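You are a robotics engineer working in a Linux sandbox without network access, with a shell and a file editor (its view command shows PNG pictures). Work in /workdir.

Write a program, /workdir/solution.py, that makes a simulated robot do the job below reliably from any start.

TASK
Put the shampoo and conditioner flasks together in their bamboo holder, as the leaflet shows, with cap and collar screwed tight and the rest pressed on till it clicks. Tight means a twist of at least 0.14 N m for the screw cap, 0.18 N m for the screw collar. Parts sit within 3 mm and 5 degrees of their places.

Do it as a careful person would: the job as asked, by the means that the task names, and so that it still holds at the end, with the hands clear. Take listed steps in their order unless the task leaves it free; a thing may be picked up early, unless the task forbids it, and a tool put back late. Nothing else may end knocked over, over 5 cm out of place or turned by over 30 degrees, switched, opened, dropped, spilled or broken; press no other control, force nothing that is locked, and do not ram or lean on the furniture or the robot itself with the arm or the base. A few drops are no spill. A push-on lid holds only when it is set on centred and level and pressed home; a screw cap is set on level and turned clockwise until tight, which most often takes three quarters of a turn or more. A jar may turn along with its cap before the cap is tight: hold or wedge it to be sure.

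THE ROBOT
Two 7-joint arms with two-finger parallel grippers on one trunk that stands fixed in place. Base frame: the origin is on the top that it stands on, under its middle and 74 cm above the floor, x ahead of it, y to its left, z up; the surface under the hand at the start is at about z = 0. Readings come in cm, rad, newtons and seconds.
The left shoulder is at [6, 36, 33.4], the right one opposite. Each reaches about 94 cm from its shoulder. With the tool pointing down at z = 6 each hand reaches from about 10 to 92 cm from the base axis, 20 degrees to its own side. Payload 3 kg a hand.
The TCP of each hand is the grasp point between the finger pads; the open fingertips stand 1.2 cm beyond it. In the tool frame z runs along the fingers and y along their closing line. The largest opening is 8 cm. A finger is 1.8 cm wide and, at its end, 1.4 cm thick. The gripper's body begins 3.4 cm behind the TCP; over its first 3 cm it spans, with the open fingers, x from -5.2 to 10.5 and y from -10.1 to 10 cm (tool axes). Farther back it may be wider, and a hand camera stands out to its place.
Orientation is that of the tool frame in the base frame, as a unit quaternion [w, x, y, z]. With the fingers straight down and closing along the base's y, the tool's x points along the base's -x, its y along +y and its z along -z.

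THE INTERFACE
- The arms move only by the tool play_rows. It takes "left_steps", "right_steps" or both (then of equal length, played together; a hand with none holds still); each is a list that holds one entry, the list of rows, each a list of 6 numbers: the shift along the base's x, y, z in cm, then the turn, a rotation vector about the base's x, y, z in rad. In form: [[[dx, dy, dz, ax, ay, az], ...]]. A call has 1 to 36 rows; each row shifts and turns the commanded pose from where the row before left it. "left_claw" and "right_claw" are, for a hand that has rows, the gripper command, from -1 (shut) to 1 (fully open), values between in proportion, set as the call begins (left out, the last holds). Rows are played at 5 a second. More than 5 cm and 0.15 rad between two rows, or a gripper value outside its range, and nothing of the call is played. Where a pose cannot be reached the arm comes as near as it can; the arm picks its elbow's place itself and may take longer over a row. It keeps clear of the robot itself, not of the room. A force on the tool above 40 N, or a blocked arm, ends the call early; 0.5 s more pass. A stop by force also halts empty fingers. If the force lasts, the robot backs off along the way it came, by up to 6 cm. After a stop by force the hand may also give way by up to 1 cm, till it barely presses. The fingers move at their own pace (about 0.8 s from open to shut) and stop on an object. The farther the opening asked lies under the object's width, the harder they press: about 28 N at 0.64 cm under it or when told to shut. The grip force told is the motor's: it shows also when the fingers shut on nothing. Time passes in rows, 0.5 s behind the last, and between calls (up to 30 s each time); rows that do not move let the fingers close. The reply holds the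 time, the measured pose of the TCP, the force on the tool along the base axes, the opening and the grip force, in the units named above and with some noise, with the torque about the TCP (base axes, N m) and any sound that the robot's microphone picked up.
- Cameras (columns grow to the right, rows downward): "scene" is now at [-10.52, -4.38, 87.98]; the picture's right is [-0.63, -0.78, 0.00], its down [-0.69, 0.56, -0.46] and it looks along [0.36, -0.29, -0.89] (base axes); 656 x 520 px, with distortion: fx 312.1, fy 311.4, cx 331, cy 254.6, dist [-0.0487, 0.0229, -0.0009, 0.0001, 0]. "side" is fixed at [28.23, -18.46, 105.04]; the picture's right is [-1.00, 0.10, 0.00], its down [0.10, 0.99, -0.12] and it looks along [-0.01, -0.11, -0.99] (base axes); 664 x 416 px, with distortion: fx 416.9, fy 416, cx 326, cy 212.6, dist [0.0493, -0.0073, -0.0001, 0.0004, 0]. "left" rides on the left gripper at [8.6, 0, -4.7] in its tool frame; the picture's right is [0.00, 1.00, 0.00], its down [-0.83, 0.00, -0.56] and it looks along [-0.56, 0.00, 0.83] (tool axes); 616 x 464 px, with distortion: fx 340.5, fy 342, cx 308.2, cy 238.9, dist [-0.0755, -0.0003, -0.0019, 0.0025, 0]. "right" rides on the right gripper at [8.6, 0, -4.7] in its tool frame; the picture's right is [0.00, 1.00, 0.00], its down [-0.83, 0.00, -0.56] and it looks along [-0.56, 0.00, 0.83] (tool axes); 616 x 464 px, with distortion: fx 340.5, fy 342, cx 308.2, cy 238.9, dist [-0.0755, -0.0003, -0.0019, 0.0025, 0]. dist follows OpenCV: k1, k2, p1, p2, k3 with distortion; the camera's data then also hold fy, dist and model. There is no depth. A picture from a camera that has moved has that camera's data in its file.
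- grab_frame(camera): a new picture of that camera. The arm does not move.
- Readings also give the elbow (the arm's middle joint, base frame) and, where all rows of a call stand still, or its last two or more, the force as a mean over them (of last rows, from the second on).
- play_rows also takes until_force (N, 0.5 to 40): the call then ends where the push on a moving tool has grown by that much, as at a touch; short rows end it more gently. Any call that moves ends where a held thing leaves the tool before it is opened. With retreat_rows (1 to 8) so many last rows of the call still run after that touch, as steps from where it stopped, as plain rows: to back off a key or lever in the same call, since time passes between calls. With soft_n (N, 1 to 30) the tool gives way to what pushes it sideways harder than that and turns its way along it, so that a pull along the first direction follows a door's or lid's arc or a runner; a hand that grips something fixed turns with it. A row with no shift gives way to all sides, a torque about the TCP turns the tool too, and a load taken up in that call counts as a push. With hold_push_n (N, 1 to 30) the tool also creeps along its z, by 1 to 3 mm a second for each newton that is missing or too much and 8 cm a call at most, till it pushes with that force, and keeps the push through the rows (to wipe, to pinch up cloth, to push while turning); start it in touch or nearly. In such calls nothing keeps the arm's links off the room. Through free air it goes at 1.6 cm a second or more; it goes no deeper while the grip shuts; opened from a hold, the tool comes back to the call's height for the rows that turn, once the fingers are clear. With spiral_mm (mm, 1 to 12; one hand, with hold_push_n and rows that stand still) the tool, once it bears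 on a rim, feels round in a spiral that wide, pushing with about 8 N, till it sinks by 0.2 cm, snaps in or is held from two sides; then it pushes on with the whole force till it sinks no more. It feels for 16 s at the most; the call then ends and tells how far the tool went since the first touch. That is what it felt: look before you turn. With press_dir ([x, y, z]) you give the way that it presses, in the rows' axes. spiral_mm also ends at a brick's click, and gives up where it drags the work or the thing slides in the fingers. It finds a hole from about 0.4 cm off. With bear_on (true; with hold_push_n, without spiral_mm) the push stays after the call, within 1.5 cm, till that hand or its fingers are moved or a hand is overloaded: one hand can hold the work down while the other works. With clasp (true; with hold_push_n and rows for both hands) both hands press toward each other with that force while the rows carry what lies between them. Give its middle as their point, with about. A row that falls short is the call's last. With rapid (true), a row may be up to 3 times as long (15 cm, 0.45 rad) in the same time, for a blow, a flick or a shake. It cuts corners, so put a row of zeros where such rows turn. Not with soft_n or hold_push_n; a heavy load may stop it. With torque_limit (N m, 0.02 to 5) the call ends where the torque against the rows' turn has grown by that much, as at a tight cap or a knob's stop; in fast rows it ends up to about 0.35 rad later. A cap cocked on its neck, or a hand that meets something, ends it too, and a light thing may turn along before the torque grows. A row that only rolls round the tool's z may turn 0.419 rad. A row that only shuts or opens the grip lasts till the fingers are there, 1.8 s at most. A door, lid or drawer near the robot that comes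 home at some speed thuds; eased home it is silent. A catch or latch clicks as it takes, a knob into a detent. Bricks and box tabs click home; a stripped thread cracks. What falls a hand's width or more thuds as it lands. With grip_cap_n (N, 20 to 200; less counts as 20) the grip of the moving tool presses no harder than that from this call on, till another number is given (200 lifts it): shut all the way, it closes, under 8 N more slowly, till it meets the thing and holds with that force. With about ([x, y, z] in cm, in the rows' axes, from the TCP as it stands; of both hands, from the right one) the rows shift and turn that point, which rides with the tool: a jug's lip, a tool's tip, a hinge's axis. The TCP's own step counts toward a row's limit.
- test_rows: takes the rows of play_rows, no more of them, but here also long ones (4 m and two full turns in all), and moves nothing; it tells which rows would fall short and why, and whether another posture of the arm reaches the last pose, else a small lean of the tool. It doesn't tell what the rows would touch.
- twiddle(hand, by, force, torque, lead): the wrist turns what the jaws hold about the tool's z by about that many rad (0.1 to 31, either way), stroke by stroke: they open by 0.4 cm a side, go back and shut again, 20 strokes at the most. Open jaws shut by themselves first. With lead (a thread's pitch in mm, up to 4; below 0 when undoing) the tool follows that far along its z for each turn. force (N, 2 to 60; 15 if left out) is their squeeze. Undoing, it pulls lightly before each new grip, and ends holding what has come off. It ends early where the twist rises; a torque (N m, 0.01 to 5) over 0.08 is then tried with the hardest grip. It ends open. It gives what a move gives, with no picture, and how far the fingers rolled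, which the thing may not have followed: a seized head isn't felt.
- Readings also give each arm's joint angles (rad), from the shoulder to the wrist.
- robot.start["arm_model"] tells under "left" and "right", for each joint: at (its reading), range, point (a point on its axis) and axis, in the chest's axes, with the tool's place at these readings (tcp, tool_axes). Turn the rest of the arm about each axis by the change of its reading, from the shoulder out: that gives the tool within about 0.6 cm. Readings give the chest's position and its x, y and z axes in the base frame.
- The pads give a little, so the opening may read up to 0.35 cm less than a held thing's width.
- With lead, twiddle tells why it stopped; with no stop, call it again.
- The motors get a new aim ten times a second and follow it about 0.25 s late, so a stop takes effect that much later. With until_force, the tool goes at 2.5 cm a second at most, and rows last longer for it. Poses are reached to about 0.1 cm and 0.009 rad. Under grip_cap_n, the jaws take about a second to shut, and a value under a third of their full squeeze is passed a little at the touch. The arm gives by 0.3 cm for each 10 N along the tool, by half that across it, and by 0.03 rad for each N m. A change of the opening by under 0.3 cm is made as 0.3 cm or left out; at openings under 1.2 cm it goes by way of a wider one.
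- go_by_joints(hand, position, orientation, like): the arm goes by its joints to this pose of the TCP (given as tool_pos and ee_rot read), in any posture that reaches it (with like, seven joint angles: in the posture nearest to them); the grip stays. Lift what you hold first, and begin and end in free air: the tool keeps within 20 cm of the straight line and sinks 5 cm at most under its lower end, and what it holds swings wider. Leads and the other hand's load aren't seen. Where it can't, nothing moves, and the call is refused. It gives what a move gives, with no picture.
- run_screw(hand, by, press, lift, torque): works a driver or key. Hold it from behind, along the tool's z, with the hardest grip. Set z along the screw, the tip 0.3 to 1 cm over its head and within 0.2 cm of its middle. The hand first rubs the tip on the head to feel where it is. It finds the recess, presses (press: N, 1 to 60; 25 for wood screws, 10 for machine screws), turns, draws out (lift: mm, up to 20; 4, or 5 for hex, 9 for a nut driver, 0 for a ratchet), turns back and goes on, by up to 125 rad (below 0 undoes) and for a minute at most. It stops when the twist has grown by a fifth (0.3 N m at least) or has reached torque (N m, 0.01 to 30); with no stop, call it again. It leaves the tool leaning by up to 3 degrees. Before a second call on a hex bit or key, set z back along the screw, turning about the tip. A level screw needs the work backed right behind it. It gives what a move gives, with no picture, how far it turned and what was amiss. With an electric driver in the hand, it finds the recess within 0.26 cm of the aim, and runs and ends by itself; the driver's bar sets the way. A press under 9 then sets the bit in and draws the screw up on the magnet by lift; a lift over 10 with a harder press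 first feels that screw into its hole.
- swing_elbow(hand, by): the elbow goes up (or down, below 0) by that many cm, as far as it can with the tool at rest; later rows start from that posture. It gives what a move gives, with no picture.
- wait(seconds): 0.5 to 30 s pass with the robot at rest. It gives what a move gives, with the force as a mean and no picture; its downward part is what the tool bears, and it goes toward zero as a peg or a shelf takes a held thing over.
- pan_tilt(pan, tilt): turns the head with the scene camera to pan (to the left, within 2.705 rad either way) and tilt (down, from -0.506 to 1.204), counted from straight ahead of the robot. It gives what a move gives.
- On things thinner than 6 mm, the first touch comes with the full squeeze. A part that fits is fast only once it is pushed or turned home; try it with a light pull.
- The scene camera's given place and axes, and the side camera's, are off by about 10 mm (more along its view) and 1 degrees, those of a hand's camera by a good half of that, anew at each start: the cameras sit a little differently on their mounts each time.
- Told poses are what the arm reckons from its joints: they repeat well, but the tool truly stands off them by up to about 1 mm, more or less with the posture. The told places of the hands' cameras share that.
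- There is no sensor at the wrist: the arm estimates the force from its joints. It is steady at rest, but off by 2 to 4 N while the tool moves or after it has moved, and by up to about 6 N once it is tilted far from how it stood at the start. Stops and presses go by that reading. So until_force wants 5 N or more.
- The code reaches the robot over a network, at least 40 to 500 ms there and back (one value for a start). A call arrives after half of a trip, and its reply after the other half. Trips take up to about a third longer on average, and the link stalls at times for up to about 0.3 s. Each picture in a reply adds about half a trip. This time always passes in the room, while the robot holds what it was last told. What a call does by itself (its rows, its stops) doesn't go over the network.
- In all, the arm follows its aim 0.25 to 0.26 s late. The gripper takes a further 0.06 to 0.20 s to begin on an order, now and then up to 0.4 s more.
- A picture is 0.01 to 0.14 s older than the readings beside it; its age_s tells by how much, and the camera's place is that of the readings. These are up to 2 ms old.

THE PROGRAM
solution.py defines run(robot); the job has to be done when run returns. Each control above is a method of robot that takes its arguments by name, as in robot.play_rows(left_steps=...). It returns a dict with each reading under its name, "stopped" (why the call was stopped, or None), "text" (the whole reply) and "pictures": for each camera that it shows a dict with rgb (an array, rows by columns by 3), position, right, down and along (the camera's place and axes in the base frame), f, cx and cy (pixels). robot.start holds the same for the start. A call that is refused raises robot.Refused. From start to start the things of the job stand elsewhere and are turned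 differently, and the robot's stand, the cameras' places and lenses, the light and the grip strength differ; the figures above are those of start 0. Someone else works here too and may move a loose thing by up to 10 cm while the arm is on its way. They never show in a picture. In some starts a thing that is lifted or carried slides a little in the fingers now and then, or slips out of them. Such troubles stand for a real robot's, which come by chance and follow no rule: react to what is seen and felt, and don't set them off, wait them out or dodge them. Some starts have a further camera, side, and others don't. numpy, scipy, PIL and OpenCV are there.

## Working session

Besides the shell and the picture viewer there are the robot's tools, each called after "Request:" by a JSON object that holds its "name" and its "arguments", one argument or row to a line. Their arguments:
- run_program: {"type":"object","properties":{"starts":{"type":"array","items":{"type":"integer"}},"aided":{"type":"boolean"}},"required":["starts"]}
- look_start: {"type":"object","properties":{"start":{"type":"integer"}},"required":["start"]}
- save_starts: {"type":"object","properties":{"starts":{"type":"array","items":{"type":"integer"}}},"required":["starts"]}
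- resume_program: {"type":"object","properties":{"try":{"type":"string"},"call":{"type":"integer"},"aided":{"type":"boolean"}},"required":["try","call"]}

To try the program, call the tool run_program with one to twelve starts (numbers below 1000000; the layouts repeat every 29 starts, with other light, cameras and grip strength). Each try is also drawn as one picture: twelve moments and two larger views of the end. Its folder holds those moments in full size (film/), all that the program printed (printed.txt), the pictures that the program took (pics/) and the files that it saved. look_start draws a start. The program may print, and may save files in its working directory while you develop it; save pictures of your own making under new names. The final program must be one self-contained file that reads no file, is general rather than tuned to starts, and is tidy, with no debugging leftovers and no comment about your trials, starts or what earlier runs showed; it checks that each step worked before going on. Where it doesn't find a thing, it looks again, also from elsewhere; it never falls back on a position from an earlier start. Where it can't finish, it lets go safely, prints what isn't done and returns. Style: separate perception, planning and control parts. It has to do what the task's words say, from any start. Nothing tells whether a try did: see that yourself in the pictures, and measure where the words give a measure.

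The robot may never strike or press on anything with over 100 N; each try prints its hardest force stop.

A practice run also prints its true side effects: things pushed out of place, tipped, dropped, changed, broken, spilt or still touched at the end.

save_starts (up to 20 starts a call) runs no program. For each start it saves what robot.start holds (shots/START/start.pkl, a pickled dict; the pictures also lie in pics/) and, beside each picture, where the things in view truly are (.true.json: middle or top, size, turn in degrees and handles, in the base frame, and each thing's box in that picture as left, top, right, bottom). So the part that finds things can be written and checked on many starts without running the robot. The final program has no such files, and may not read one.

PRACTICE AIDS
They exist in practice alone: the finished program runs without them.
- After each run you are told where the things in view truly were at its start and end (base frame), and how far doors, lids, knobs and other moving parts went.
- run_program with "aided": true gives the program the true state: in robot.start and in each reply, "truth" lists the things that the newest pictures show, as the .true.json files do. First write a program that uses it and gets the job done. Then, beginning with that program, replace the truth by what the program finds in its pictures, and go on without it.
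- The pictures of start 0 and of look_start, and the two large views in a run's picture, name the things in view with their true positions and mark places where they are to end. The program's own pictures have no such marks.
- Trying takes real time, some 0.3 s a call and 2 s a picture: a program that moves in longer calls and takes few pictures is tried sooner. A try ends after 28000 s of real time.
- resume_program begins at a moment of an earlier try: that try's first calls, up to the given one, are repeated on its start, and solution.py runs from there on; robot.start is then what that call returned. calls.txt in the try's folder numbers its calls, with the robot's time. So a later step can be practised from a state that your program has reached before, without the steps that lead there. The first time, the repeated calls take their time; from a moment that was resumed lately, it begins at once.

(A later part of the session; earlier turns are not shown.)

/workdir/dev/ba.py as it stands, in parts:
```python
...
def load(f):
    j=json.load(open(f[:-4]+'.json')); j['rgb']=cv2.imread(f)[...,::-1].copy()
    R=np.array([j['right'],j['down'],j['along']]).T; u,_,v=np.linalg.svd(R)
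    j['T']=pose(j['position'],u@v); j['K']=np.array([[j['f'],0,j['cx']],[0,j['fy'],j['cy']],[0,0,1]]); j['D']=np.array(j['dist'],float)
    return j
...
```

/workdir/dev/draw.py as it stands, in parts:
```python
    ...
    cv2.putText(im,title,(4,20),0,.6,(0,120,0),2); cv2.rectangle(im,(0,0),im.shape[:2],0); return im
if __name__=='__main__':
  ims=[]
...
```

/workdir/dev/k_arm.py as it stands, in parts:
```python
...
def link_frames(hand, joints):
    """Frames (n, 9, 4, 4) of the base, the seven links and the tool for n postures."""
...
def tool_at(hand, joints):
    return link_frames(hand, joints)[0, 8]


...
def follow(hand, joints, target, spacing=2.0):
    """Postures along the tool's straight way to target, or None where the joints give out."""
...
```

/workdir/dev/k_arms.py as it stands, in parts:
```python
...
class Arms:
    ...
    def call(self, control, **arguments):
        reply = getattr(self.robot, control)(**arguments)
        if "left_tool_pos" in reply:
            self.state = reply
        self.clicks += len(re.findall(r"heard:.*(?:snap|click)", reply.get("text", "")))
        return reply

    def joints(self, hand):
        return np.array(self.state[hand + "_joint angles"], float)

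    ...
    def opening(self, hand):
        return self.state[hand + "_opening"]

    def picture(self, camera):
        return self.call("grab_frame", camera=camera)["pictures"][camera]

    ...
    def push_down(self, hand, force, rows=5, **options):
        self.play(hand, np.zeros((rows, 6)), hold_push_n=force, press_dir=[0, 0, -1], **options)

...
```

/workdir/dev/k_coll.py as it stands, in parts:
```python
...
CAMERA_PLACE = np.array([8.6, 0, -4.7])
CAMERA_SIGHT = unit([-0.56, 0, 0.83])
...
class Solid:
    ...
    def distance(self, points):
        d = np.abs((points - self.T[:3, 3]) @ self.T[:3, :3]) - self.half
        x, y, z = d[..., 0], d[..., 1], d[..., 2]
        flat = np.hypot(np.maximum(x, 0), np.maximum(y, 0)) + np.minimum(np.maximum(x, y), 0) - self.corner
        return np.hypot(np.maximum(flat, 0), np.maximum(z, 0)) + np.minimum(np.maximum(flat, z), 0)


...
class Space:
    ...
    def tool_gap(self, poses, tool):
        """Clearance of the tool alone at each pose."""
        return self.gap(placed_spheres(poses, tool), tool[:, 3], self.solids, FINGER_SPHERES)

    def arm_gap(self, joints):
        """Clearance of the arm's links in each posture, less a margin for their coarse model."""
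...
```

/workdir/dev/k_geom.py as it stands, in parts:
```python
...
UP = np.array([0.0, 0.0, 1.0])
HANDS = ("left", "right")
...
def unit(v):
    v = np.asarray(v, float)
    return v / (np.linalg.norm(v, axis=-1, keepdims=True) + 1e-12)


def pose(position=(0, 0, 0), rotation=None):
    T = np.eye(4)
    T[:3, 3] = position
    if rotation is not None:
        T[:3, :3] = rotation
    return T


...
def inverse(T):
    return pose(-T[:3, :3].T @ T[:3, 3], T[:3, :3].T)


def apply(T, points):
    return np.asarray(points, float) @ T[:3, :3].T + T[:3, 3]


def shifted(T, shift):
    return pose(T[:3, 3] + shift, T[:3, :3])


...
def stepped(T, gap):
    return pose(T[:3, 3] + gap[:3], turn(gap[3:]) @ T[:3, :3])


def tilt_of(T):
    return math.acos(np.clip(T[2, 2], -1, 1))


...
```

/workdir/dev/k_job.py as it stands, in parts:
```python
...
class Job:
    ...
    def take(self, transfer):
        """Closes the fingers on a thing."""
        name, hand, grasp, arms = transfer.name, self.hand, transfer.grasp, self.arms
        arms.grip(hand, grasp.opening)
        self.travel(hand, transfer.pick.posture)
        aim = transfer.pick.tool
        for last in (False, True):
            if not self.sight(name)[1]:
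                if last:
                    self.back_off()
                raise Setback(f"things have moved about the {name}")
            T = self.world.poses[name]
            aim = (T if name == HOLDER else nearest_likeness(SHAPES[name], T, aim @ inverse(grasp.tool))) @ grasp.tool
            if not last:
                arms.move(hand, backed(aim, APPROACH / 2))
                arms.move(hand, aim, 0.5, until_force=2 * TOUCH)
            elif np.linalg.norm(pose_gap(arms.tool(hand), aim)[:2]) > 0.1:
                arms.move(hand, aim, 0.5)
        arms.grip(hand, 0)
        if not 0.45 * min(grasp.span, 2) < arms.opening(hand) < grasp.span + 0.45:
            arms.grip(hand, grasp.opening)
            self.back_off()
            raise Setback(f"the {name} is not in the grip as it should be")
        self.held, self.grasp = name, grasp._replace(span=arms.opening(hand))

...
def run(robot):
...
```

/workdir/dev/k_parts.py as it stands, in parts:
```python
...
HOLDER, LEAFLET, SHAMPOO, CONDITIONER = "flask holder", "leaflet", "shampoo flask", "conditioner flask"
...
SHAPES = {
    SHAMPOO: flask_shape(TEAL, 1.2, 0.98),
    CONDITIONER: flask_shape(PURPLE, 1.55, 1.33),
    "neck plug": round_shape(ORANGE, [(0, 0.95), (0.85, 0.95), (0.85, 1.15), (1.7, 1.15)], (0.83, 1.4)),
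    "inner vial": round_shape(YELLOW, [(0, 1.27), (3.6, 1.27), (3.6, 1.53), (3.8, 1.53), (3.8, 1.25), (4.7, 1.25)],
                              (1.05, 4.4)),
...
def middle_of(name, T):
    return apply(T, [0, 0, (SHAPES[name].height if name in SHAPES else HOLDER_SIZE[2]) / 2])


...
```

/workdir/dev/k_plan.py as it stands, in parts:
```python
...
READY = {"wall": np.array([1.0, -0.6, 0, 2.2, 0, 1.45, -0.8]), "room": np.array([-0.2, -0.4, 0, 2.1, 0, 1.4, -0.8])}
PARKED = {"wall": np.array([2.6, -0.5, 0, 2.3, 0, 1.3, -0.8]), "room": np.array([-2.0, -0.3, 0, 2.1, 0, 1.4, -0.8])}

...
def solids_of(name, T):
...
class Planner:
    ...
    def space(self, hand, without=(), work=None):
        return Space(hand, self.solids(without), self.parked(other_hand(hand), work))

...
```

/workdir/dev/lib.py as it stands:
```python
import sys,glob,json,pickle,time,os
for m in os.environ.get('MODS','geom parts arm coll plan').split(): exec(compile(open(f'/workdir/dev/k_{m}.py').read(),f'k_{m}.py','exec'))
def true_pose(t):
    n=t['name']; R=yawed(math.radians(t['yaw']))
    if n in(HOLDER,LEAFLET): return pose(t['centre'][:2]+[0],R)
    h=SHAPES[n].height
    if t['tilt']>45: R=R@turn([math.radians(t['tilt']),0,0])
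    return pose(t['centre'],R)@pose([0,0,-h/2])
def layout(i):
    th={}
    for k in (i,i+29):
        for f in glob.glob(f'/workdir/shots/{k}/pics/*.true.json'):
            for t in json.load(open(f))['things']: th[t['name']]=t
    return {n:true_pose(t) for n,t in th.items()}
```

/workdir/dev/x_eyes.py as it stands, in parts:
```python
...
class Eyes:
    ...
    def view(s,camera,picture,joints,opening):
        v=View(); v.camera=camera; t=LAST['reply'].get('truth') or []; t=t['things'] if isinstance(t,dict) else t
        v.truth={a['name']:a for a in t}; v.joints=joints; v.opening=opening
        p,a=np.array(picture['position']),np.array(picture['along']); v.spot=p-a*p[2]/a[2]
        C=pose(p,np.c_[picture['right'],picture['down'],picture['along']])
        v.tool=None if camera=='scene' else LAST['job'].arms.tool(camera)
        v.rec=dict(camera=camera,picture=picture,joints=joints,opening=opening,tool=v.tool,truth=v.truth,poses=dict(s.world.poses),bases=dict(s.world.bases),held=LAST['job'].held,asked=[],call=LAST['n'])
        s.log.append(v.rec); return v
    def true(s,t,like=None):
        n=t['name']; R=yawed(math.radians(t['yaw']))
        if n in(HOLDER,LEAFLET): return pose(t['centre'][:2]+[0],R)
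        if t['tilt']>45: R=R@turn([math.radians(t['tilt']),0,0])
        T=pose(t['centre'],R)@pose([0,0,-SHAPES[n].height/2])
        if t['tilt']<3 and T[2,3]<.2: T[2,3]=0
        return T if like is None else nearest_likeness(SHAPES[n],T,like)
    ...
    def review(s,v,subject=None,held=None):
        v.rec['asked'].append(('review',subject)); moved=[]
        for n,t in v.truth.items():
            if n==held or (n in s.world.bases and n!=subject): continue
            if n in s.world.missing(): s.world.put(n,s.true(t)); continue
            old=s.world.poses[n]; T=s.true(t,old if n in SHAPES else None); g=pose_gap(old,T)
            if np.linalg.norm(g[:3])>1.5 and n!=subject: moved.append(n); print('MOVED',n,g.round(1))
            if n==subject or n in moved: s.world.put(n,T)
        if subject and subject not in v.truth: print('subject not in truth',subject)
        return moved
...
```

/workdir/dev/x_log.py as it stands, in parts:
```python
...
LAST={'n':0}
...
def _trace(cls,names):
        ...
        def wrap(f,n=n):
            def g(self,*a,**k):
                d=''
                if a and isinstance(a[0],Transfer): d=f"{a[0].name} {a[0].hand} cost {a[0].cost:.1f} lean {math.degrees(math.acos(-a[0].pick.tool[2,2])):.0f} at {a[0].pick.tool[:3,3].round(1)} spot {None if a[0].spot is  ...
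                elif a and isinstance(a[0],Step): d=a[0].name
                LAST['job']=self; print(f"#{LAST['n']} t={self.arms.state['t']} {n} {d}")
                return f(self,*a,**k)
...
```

```bash
cd /workdir; sed -i "s/        n=t\['name'\]; R=yawed(math.radians(t\['yaw'\]))/        if 'T' in t: return t['T'].copy() if like is None else nearest_likeness(SHAPES[t['name']],t['T'],like)\n&/" dev/x_eyes.py
cat > dev/fake.py <<'E'
"""Kinematic stand-in for the robot: catches planning errors before a real try."""
import sys,json,pickle,glob,os
os.system('true')
D='/workdir/dev/'
exec(''.join(open(D+f+'.py').read() for f in 'k_geom k_parts k_arm k_coll k_plan x_eyes k_arms k_job x_log'.split()))
src=open(D+'lib.py').read(); exec(src[src.index('def true_pose'):])
class Fake:
    offline=True
    class Refused(Exception): pass
    def __init__(s,n):
        s.start=pickle.load(open(f'/workdir/shots/{n}/start.pkl','rb')); s.s=dict(s.start); s.s['text']=''; s.P=layout(n); s.held=None; s.on={}
        s.q={h:np.array(s.s[h+'_joint angles']) for h in HANDS}; s.scene=s.start['pictures']['scene']
        for h in HANDS: s.set(h,s.q[h])
    def set(s,h,q):
        s.q[h]=np.array(q); T=tool_at(h,q); s.s[h+'_joint angles']=list(q); s.s[h+'_tool_pos']=T[:3,3].round(2).tolist(); s.s[h+'_ee_rot']=np.roll(Rotation.from_matrix(T[:3,:3]).as_quat(),1).tolist()
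        if s.held and s.held[0]==h: s.P[s.held[1]]=T@s.held[2]
    def out(s,dt,**k): s.s['t']=round(s.s['t']+dt,1); return dict(s.s,**k)
    def go_by_joints(s,hand,like,**k): d=abs(s.q[hand]-like).max(); s.set(hand,like); return s.out(1.2+d*1.2)
    def play_rows(s,**k):
        text=''; stopped=None
        for h in HANDS:
            if h+'_steps' not in k: continue
            rows=k[h+'_steps'][0]; assert len(rows)<=36; T=tool_at(h,s.q[h])
            for r in rows:
                assert np.linalg.norm(r[:3])<=5 and np.linalg.norm(r[3:])<=.15,r
                T=stepped(T,np.array(r))
            if 'until_force' in k and k['until_force']<=7: T=shifted(T,.5*UP); stopped='force'
            if 'hold_push_n' in k and k['hold_push_n']>20: text='heard: snap'
            w=follow(h,s.q[h],T)
            if w is None: print('FAKE: short',T[:3,3].round(1),s.q[h].round(2)); stopped='short'; continue
            s.set(h,w[-1])
            if h+'_claw' in k:
                o=(k[h+'_claw']+1)*4; assert 0<=o<=8
                if o==0:
                    d,n=min((min(float(so.distance(T[:3,3]+.4*T[:3,2])) for so in solids_of(n,X)),n) for n,X in s.P.items())
                    if d<.5: s.held=(h,n,inverse(T)@s.P[n]); o=2.2 if n==HOLDER else min(SHAPES[n].width,SHAPES[n].height)
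                else: s.held=None
                s.s[h+'_opening']=o
        return s.out(.8+.2*len(rows),text=text,stopped=stopped)
    def twiddle(s,**k): return s.out(25,stopped='the twist at the wrist rose to the torque asked for')
    def grab_frame(s,camera):
        p=s.scene
        if camera!='scene':
            C=tool_at(camera,s.q[camera])@pose(CAMERA_PLACE,np.c_[[0,1,0],unit([-.83,0,-.56]),CAMERA_SIGHT]); p=dict(position=C[:3,3],right=C[:3,0],down=C[:3,1],along=C[:3,2])
        C=pose(p['position'],np.c_[p['right'],p['down'],p['along']]); tr=[]; s.s['t']+=.5
        for n,T in s.P.items():
            m=middle_of(n,T); x=apply(inverse(C),m)
            if x[2]>0 and abs(x[0]/x[2])<1 and abs(x[1]/x[2])<.8: tr.append(dict(name=n,T=T,centre=m,tilt=round(math.degrees(tilt_of(T))),yaw=0,foot_top_z=0))
        return dict(pictures={camera:p},truth=tr,text='')
if __name__=='__main__':
    for a in sys.argv[1:]: print('=====',a); LAST['n']=0; run(Fake(int(a)))
E
export OMP_NUM_THREADS=1; python3 dev/fake.py 3 | grep -v -E "^   |^  #" | cut -c1-170
```

```text
===== 3
#0 t=0.0 survey 
#6 t=10.3 calibrate 
#6 t=10.3 look_at 
#8 t=12.9 look_at 
#10 t=16.8 look_at 
#12 t=22.7 look_at 
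#12 t=22.7 look_at 
#14 t=25.5 look_at 
#16 t=29.2 look_at 
#18 t=32.8 look_at 
#20 t=38.9 carry_out shampoo flask left cost 2.6 lean 48 at [63.3 40.3 12.2] spot None
#25 t=54.8 calibrate 
#25 t=54.8 look_at 
#27 t=56.8 look_at 
#29 t=61.5 look_at 
#31 t=67.3 look_at 
#33 t=70.2 carry_out shampoo flask left cost 1.4 lean 48 at [63.3 40.3 12.2] spot None
#43 t=85.4 fit shampoo flask
#51 t=98.6 confirm shampoo flask
#52 t=98.6 carry_out conditioner flask right cost 1.5 lean 0 at [21.3  9.8 12.2] spot None
conditioner flask: no clear route for the right arm
#54 t=105.1 carry_out conditioner flask right cost 0.3 lean 0 at [21.3  9.8 12.2] spot None
conditioner flask: no clear route for the right arm
#54 t=105.1 carry_out conditioner flask right cost 0.3 lean 0 at [21.3  9.8 12.2] spot None
conditioner flask: no clear route for the right arm
#54 t=105.1 carry_out conditioner flask right cost 0.3 lean 0 at [21.3  9.8 12.2] spot None
conditioner flask: no clear route for the right arm
#54 t=105.1 carry_out conditioner flask right cost 0.3 lean 0 at [21.3  9.8 12.2] spot None
conditioner flask: no clear route for the right arm
#54 t=105.1 carry_out conditioner flask right cost 0.3 lean 0 at [21.3  9.8 12.2] spot None
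conditioner flask: no clear route for the right arm
#54 t=105.1 carry_out conditioner flask right cost 0.3 lean 0 at [21.3  9.8 12.2] spot None
conditioner flask: no clear route for the right arm
#54 t=105.1 carry_out conditioner flask right cost 0.3 lean 0 at [21.3  9.8 12.2] spot None
conditioner flask: no clear route for the right arm
Stopped: the conditioner flask could not be fitted.
#54 t=105.1 withdraw 
Not done: conditioner flask, neck plug, inner vial, screw cap, nozzle insert, screw collar, oval compartment, tall flask top, short flask top
cpu 11 robot time 105.1
```

```bash
cd /workdir; cat > /tmp/t.py <<'E'
import sys; sys.argv=['x']
exec(open('/workdir/dev/fake.py').read().replace("if __name__=='__main__':","if 0:"))
np.set_printoptions(precision=2,suppress=True,linewidth=160)
pr=plan_route
def plan_route(space,a,b,tool,**k):
    r=pr(space,a,b,tool,**k)
    if r is None:
        way=np.linspace(a,b,15); print(space.hand,a,b,'\n',space.arm_gap(way),'\n',space.tool_gap(link_frames(space.hand,way)[:,8],tool)); sys.exit()
    return r
run(Fake(3))
E
OMP_NUM_THREADS=1 python3 /tmp/t.py | tail -5
```

```text
#52 t=98.6 carry_out conditioner flask right cost 1.5 lean 0 at [21.3  9.8 12.2] spot None
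right [ 2.6 -0.5  0.   2.3  0.   1.3 -0.8] [ 1.   -0.6   0.    2.2   0.    1.45 -0.8 ] 
 [ 7.16  5.77  2.72  0.19 -4.14 -7.14 -6.3  -1.92 -1.26  0.54  1.55  2.53  4.44  6.91  9.23] 
 [12.15  8.11  4.22  1.06 -0.48 -2.98 -4.59 -2.42 -0.3   3.01  6.76 10.57 14.35 18.07 21.7 ]
cpu 8 robot time 105.1
```

```bash
cd /workdir; sed -i 's/PARKED = {"wall": np.array(\[2.6, -0.5, 0, 2.3, 0, 1.3, -0.8\])/PARKED = {"wall": np.array([0.9, -0.75, 0, 1.6, 0, 2.2, -0.8])/' dev/k_plan.py; cat > dev/fakeall.sh <<'E'
export OMP_NUM_THREADS=1; cd /workdir
(python3 dev/fake.py $(seq 0 2 28) > /tmp/f1.txt 2>&1 &  python3 dev/fake.py $(seq 1 2 27) > /tmp/f2.txt 2>&1; wait)
cat /tmp/f1.txt /tmp/f2.txt | grep -v -E "^   |^  #|^#|^Both" | cut -c1-150 | uniq -c | awk '{if ($2=="=====") printf "\n%s:", $3; else {if ($1==1) $1=""; printf " %s;", $0}}'; echo
E
time bash dev/fakeall.sh
```

```text
0:  subject not in truth conditioner flask;  cpu 31 robot time 509.5;
2:  subject not in truth shampoo flask;  subject not in truth conditioner flask;  cpu 22 robot time 459.2;
4:  subject not in truth flask holder;  subject not in truth shampoo flask;  cpu 13 robot time 429.5;
6:  Traceback (most recent call last):;  File "<string>", line 1588, in run;  File "<string>", line 1546, in run;  File "<string>", line 1518, in work;  File "<string>", line 1510, in advance;  File "<string>", line 1578, in g;  ValueError: math domain error;  cpu 4 robot time 40.2;
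8:  FAKE: short [22.3 -7.1 15.2] [-1.17 -0.18 2.42 2.87 0.73 0.18 -1.76];  subject not in truth shampoo flask;  subject not in truth conditioner flask;  cpu 27 robot time 540.8;
10:  subject not in truth shampoo flask;  subject not in truth conditioner flask;  cpu 18 robot time 511.4;
12:  subject not in truth shampoo flask;  subject not in truth conditioner flask;  cpu 15 robot time 489.0;
14:  Traceback (most recent call last):;  File "<string>", line 1588, in run;  File "<string>", line 1546, in run;  File "<string>", line 1518, in work;  File "<string>", line 1510, in advance;  File "<string>", line 1578, in g;  ValueError: math domain error;  cpu 3 robot time 79.6;
16:  subject not in truth flask holder;  subject not in truth shampoo flask;  subject not in truth conditioner flask;  cpu 11 robot time 447.1;
18:  FAKE: short [33.9 19.5 9.7] [ 2.78 0.46 -2.05 2.91 0.77 0.59 0.67];  inner vial: the left hand fell short (short);  FAKE: short [33.9 19.5 9.7] [ 2.78 0.46 -2.05 2.91 0.77 0.59 0.67];  inner vial: the left hand fell short (short);  FAKE: short [33.9 19.5 9.7] [ 2.78 0.46 -2.05 2.91 0.77 0.59 0.67];  inner vial: the left hand fell short (short);  FAKE: short [33.9 19.5 9.7] [ 2.78 0.46 -2.05 2.91 0.77 0.59 0.67];  inner vial: the left hand fell short (short);  FAKE: short [33.9 19.5 9.7] [ 2.78 0.46 -2.05 2.91 0.77 0.59 0.67];  inner vial: the left hand fell short (short);  FAKE: short [33.9 19.5 9.7] [ 2.78 0.46 -2.05 2.91 0.77 0.59 0.67];  inner vial: the left hand fell short (short);  FAKE: short [33.9 19.5 9.7] [ 2.78 0.46 -2.05 2.91 0.77 0.59 0.67];  inner vial: the left hand fell short (short);  FAKE: short [33.9 19.5 9.7] [ 2.78 0.46 -2.05 2.91 0.77 0.59 0.67];  inner vial: the left hand fell short (short);  Stopped: the inner vial could not be fitted.;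  Not done: inner vial, screw cap, nozzle insert, screw collar, oval compartment, tall flask top, short flask top;  cpu 7 robot time 186.6;
20:  subject not in truth flask holder;  Traceback (most recent call last):;  File "<string>", line 1588, in run;  File "<string>", line 1546, in run;  File "<string>", line 1518, in work;  File "<string>", line 1510, in advance;  File "<string>", line 1578, in g;  ValueError: math domain error;  cpu 4 robot time 74.0;
22:  subject not in truth shampoo flask;  subject not in truth conditioner flask;  cpu 9 robot time 425.7;
24:       8 neck plug: no clear route for the left arm;  Stopped: the neck plug could not be fitted.;  Not done: neck plug, inner vial, screw cap, nozzle insert, screw collar, oval compartment, tall flask top, short flask top;  cpu 9 robot time 102.2;
26:       8 oval compartment: no clear route for the right arm;  Stopped: the oval compartment could not be fitted.;  Not done: oval compartment, tall flask top, short flask top;  cpu 27 robot time 343.8;
28:  Stopped: the shampoo flask could not be fitted.;  Not done: shampoo flask, conditioner flask, neck plug, inner vial, screw cap, nozzle insert, screw collar, oval compartment, tall flask top, short fla;  cpu 221 robot time 506.1;
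1:  Traceback (most recent call last):;  File "<string>", line 1588, in run;  File "<string>", line 1546, in run;  File "<string>", line 1518, in work;  File "<string>", line 1510, in advance;  File "<string>", line 1578, in g;  ValueError: math domain error;  cpu 13 robot time 275.5;
3:  Traceback (most recent call last):;  File "<string>", line 1588, in run;  File "<string>", line 1546, in run;  File "<string>", line 1518, in work;  File "<string>", line 1510, in advance;  File "<string>", line 1578, in g;  ValueError: math domain error;  cpu 15 robot time 296.8;
5:  subject not in truth shampoo flask;  subject not in truth conditioner flask;  cpu 13 robot time 505.7;
7:  subject not in truth shampoo flask;  subject not in truth conditioner flask;  cpu 23 robot time 499.9;
9:  subject not in truth shampoo flask;  subject not in truth conditioner flask;  cpu 28 robot time 540.2;
11:  subject not in truth flask holder;  Traceback (most recent call last):;  File "<string>", line 1588, in run;  File "<string>", line 1546, in run;  File "<string>", line 1518, in work;  File "<string>", line 1510, in advance;  File "<string>", line 1578, in g;  ValueError: math domain error;  cpu 40 robot time 208.7;
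13:  subject not in truth shampoo flask;  FAKE: short [15.3 4.6 12.7] [ 0.48 0.31 0.53 2.8 -1.11 0.17 -0.24];  subject not in truth conditioner flask;  cpu 15 robot time 429.1;
15:       8 shampoo flask: no clear route for the left arm;  Stopped: the shampoo flask could not be fitted.;  Not done: shampoo flask, conditioner flask, neck plug, inner vial, screw cap, nozzle insert, screw collar, oval compartment, tall flask top, short fla;  cpu 15 robot time 82.4;
17:  subject not in truth shampoo flask;  subject not in truth conditioner flask;  cpu 17 robot time 471.4;
19:  subject not in truth shampoo flask;  subject not in truth conditioner flask;       8 short flask top: no clear route for the left arm;  Stopped: the short flask top could not be fitted.;  Not done: short flask top;  cpu 17 robot time 417.7;
21:  Traceback (most recent call last):;  File "<string>", line 1588, in run;  File "<string>", line 1546, in run;  File "<string>", line 1518, in work;  File "<string>", line 1510, in advance;  File "<string>", line 1578, in g;  ValueError: math domain error;  cpu 10 robot time 233.5;
23:  subject not in truth shampoo flask;  subject not in truth conditioner flask;  cpu 12 robot time 480.3;
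25:  Traceback (most recent call last):;  File "<string>", line 1588, in run;  File "<string>", line 1546, in run;  File "<string>", line 1518, in work;  File "<string>", line 1510, in advance;  File "<string>", line 1578, in g;  ValueError: math domain error;  cpu 15 robot time 238.2;
27:  FAKE: short [35.7 50.1 6.6] [ 1.69 0.24 -1.96 2.92 0.62 0.38 -1.08];  screw cap: the left hand fell short (short);  FAKE: short [35.7 50.1 6.6] [ 1.69 0.24 -1.96 2.92 0.62 0.38 -1.08];  screw cap: the left hand fell short (short);  FAKE: short [35.7 50.1 6.6] [ 1.69 0.24 -1.96 2.92 0.62 0.38 -1.08];  screw cap: the left hand fell short (short);  FAKE: short [35.7 50.1 6.6] [ 1.69 0.24 -1.96 2.92 0.62 0.38 -1.08];  screw cap: the left hand fell short (short);  FAKE: short [35.7 50.1 6.6] [ 1.69 0.24 -1.96 2.92 0.62 0.38 -1.08];  screw cap: the left hand fell short (short);  FAKE: short [35.7 50.1 6.6] [ 1.69 0.24 -1.96 2.92 0.62 0.38 -1.08];  screw cap: the left hand fell short (short);  FAKE: short [35.7 50.1 6.6] [ 1.69 0.24 -1.96 2.92 0.62 0.38 -1.08];  screw cap: the left hand fell short (short);  FAKE: short [35.7 50.1 6.6] [ 1.69 0.24 -1.96 2.92 0.62 0.38 -1.08];  screw cap: the left hand fell short (short);  Stopped: the screw cap could not be fitted.;  Not done: screw cap, nozzle insert, screw collar, oval compartment, tall flask top, short flask top;  cpu 9 robot time 209.7;
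real	7m4.573s
user	11m1.777s
sys	0m0.475s
```

```bash
cd /workdir; sed -i 's/math.acos(-a\[0\].pick.tool\[2,2\])/math.acos(min(1,-a[0].pick.tool[2,2]))/' dev/x_log.py; sed -i "s/        if subject and subject not in v.truth: print('subject not in truth',subject)/        if subject and subject not in v.truth: print('   subject not in truth',subject)/" dev/x_eyes.py; sed -n '/===== 28/,$p' /tmp/f1.txt | grep carry_out | cut -c1-140 | head -12; sed -i 's/run(Fake(3))/run(Fake(int(os.environ["N"])))/; s/np.linspace(a,b,15)/np.linspace(a,b,11)/' /tmp/t.py; export OMP_NUM_THREADS=1; for n in 24 15; do N=$n python3 /tmp/t.py | tail -6 | cut -c1-170 > /tmp/o$n & done; wait;  for n in 26 19; do N=$n python3 /tmp/t.py | tail -6 | cut -c1-170 > /tmp/o$n & done; wait; cat /tmp/o24 /tmp/o15 /tmp/o26 /tmp/o19
```

```text
#14 t=24.2 carry_out conditioner flask left cost 1.2 lean 15 at [ 26.5 -37.3  12.1] spot [ 44. -32.   0.]
#31 t=49.8 carry_out flask holder left cost 0.2 lean 0 at [ 34.1 -18.9   3.4] spot [ 33.9 -14.5   0. ]
#42 t=64.2 carry_out shampoo flask left cost 3.5 lean 15 at [ 27.3 -31.5   2.6] spot [ 16.5 -10.2   1.8]
#60 t=89.5 carry_out shampoo flask left cost 2.3 lean 0 at [ 10.  -14.    2.6] spot [ 13.8 -20.5   1.8]
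#76 t=111.0 carry_out shampoo flask left cost 1.3 lean 15 at [ 10.2 -14.3   2.6] spot [ 13.8 -20.5   1.8]
#94 t=136.3 carry_out shampoo flask left cost 1.3 lean 15 at [ 10.2 -14.3   2.6] spot [ 13.8 -20.5   1.8]
#110 t=155.6 carry_out shampoo flask left cost 1.3 lean 15 at [ 10.2 -14.3   2.6] spot [ 13.8 -20.5   1.8]
#126 t=174.9 carry_out shampoo flask left cost 1.3 lean 15 at [ 10.2 -14.3   2.6] spot [ 13.8 -20.5   1.8]
#142 t=194.2 carry_out shampoo flask left cost 1.3 lean 15 at [ 10.2 -14.3   2.6] spot [ 13.8 -20.5   1.8]
#158 t=213.5 carry_out shampoo flask left cost 1.3 lean 15 at [ 10.2 -14.3   2.6] spot [ 13.8 -20.5   1.8]
#174 t=232.6 carry_out shampoo flask left cost 1.3 lean 15 at [ 10.2 -14.3   2.6] spot [ 13.8 -20.5   1.8]
#190 t=251.9 carry_out shampoo flask left cost 1.3 lean 15 at [ 10.2 -14.3   2.6] spot [ 13.8 -20.5   1.8]
   on seat conditioner flask [-0.    0.01  0.  ] 0 0 0
#53 t=88.2 carry_out neck plug left cost 2.8 lean 0 at [  0.8 -17.5   2.2] spot None
left [ 1.03  0.7   0.11  1.33 -0.08  1.12 -2.79] [-0.18 -1.18  1.77  2.16  1.33  1.2  -0.17] 
 [ 7.43  9.35  9.74  8.48  1.01 -3.79 -5.84 -1.23  1.03  2.44  2.28] 
 [ 5.   15.12 25.28 29.53 20.84 12.87  8.62 10.06  8.03  6.76  3.91]
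cpu 5 robot time 91.6
  #39 play_rows left {'until_force': 14.0} t=64.9 p=[20.7, -25.78, 1.7] F=[0.0, 0.0, 0.0] o=5.7  ['']
#43 t=69.2 put_down 
left [ 1.2   0.55  0.14  1.89 -0.11  0.71 -0.83] [ 0.19  0.16  1.    2.85 -0.57  0.25 -0.88] 
 [1.15 3.56 5.95 8.39 8.07 6.8  5.94 5.2  4.89 5.46 4.43] 
 [ 2.62  4.19  4.68  4.43  4.24  3.74  1.62 -0.02 -1.33 -1.23  1.43]
cpu 9 robot time 69.2
  #182 play_rows right {'until_force': 14.0} t=328.7 p=[6.52, -8.99, 2.72] F=[0.0, 0.0, 0.0] o=8.0  ['']
#186 t=333.2 put_down 
right [-0.23  0.77  1.51  2.66  2.52 -0.52 -1.03] [ 0.29  0.32  0.04  2.31 -0.12  0.97 -0.1 ] 
 [ 5.61  0.08 -3.85 -4.05 -5.08 -2.83  0.67  3.67  4.31  5.52  7.73] 
 [ 3.    0.95 -1.88 -4.38 -4.14 -4.5  -3.95 -3.29 -0.27  2.7   5.47]
cpu 20 robot time 333.2
   on seat tall flask top [-0.03 -0.01  0.  ] 0 0 0
#225 t=397.5 carry_out short flask top left cost 3.7 lean 0 at [ 19.9 -25.3   1.7] spot None
left [ 1.   -0.6   0.    2.2   0.    1.45 -0.8 ] [ 1.23  0.55  0.13  1.91 -0.11  0.68 -1.6 ] 
 [ 9.23  9.64 10.34 11.2  11.71 13.   13.01 10.52  6.36  3.02  1.23] 
 [21.7  22.17 22.63 22.86 19.19 14.77 10.55  6.63  4.2   0.65  1.19]
cpu 14 robot time 409.5
```

```bash
cd /workdir && ls dev runs | head -80 && wc -l dev/k_*.py dev/x_*.py dev/fake.py && cat dev/build.sh dev/fakeall.sh
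```

```text
dev:
ba.py
build.sh
d2.py
d3.py
diag.py
draw.py
explore2.py
explore_base.py
fake.py
fakeall.sh
feas.py
feas.sh
k_arm.py
k_arms.py
k_coll.py
k_geom.py
k_job.py
k_parts.py
k_plan.py
kin0.py
lib.py
mast.py
mont.py
probe_an.py
probe_an2.py
probe_an3.py
rect.py
why.py
x_eyes.py
x_geo.py
x_log.py
x_phys.py
x_phys2.py
x_phys3.py
x_probe.py
x_rig.py

runs:
003_start28
004_start0
005_start0
006_start17
007_start17
008_start17
009_start17
010_start17
011_start8
012_start8
  110 dev/k_arm.py
   93 dev/k_arms.py
  205 dev/k_coll.py
   82 dev/k_geom.py
  443 dev/k_job.py
  161 dev/k_parts.py
  406 dev/k_plan.py
   51 dev/x_eyes.py
   35 dev/x_geo.py
   43 dev/x_log.py
   40 dev/x_phys.py
   35 dev/x_phys2.py
   54 dev/x_phys3.py
   28 dev/x_probe.py
   69 dev/x_rig.py
   51 dev/fake.py
 1906 total
cd /workdir/dev
case $1 in
aided) cat k_geom.py k_parts.py k_arm.py k_coll.py k_plan.py x_eyes.py k_arms.py k_job.py x_log.py > ../solution.py;;
dev) cat k_head.py k_geom.py k_parts.py k_arm.py k_coll.py k_see.py k_plan.py k_arms.py k_job.py x_log.py > ../solution.py;;
final) cat k_head.py k_geom.py k_parts.py k_arm.py k_coll.py k_see.py k_plan.py k_arms.py k_job.py > ../solution.py;;
esac
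export OMP_NUM_THREADS=1; cd /workdir
(python3 dev/fake.py $(seq 0 2 28) > /tmp/f1.txt 2>&1 &  python3 dev/fake.py $(seq 1 2 27) > /tmp/f2.txt 2>&1; wait)
cat /tmp/f1.txt /tmp/f2.txt | grep -v -E "^   |^  #|^#|^Both" | cut -c1-150 | uniq -c | awk '{if ($2=="=====") printf "\n%s:", $3; else {if ($1==1) $1=""; printf " %s;", $0}}'; echo
```

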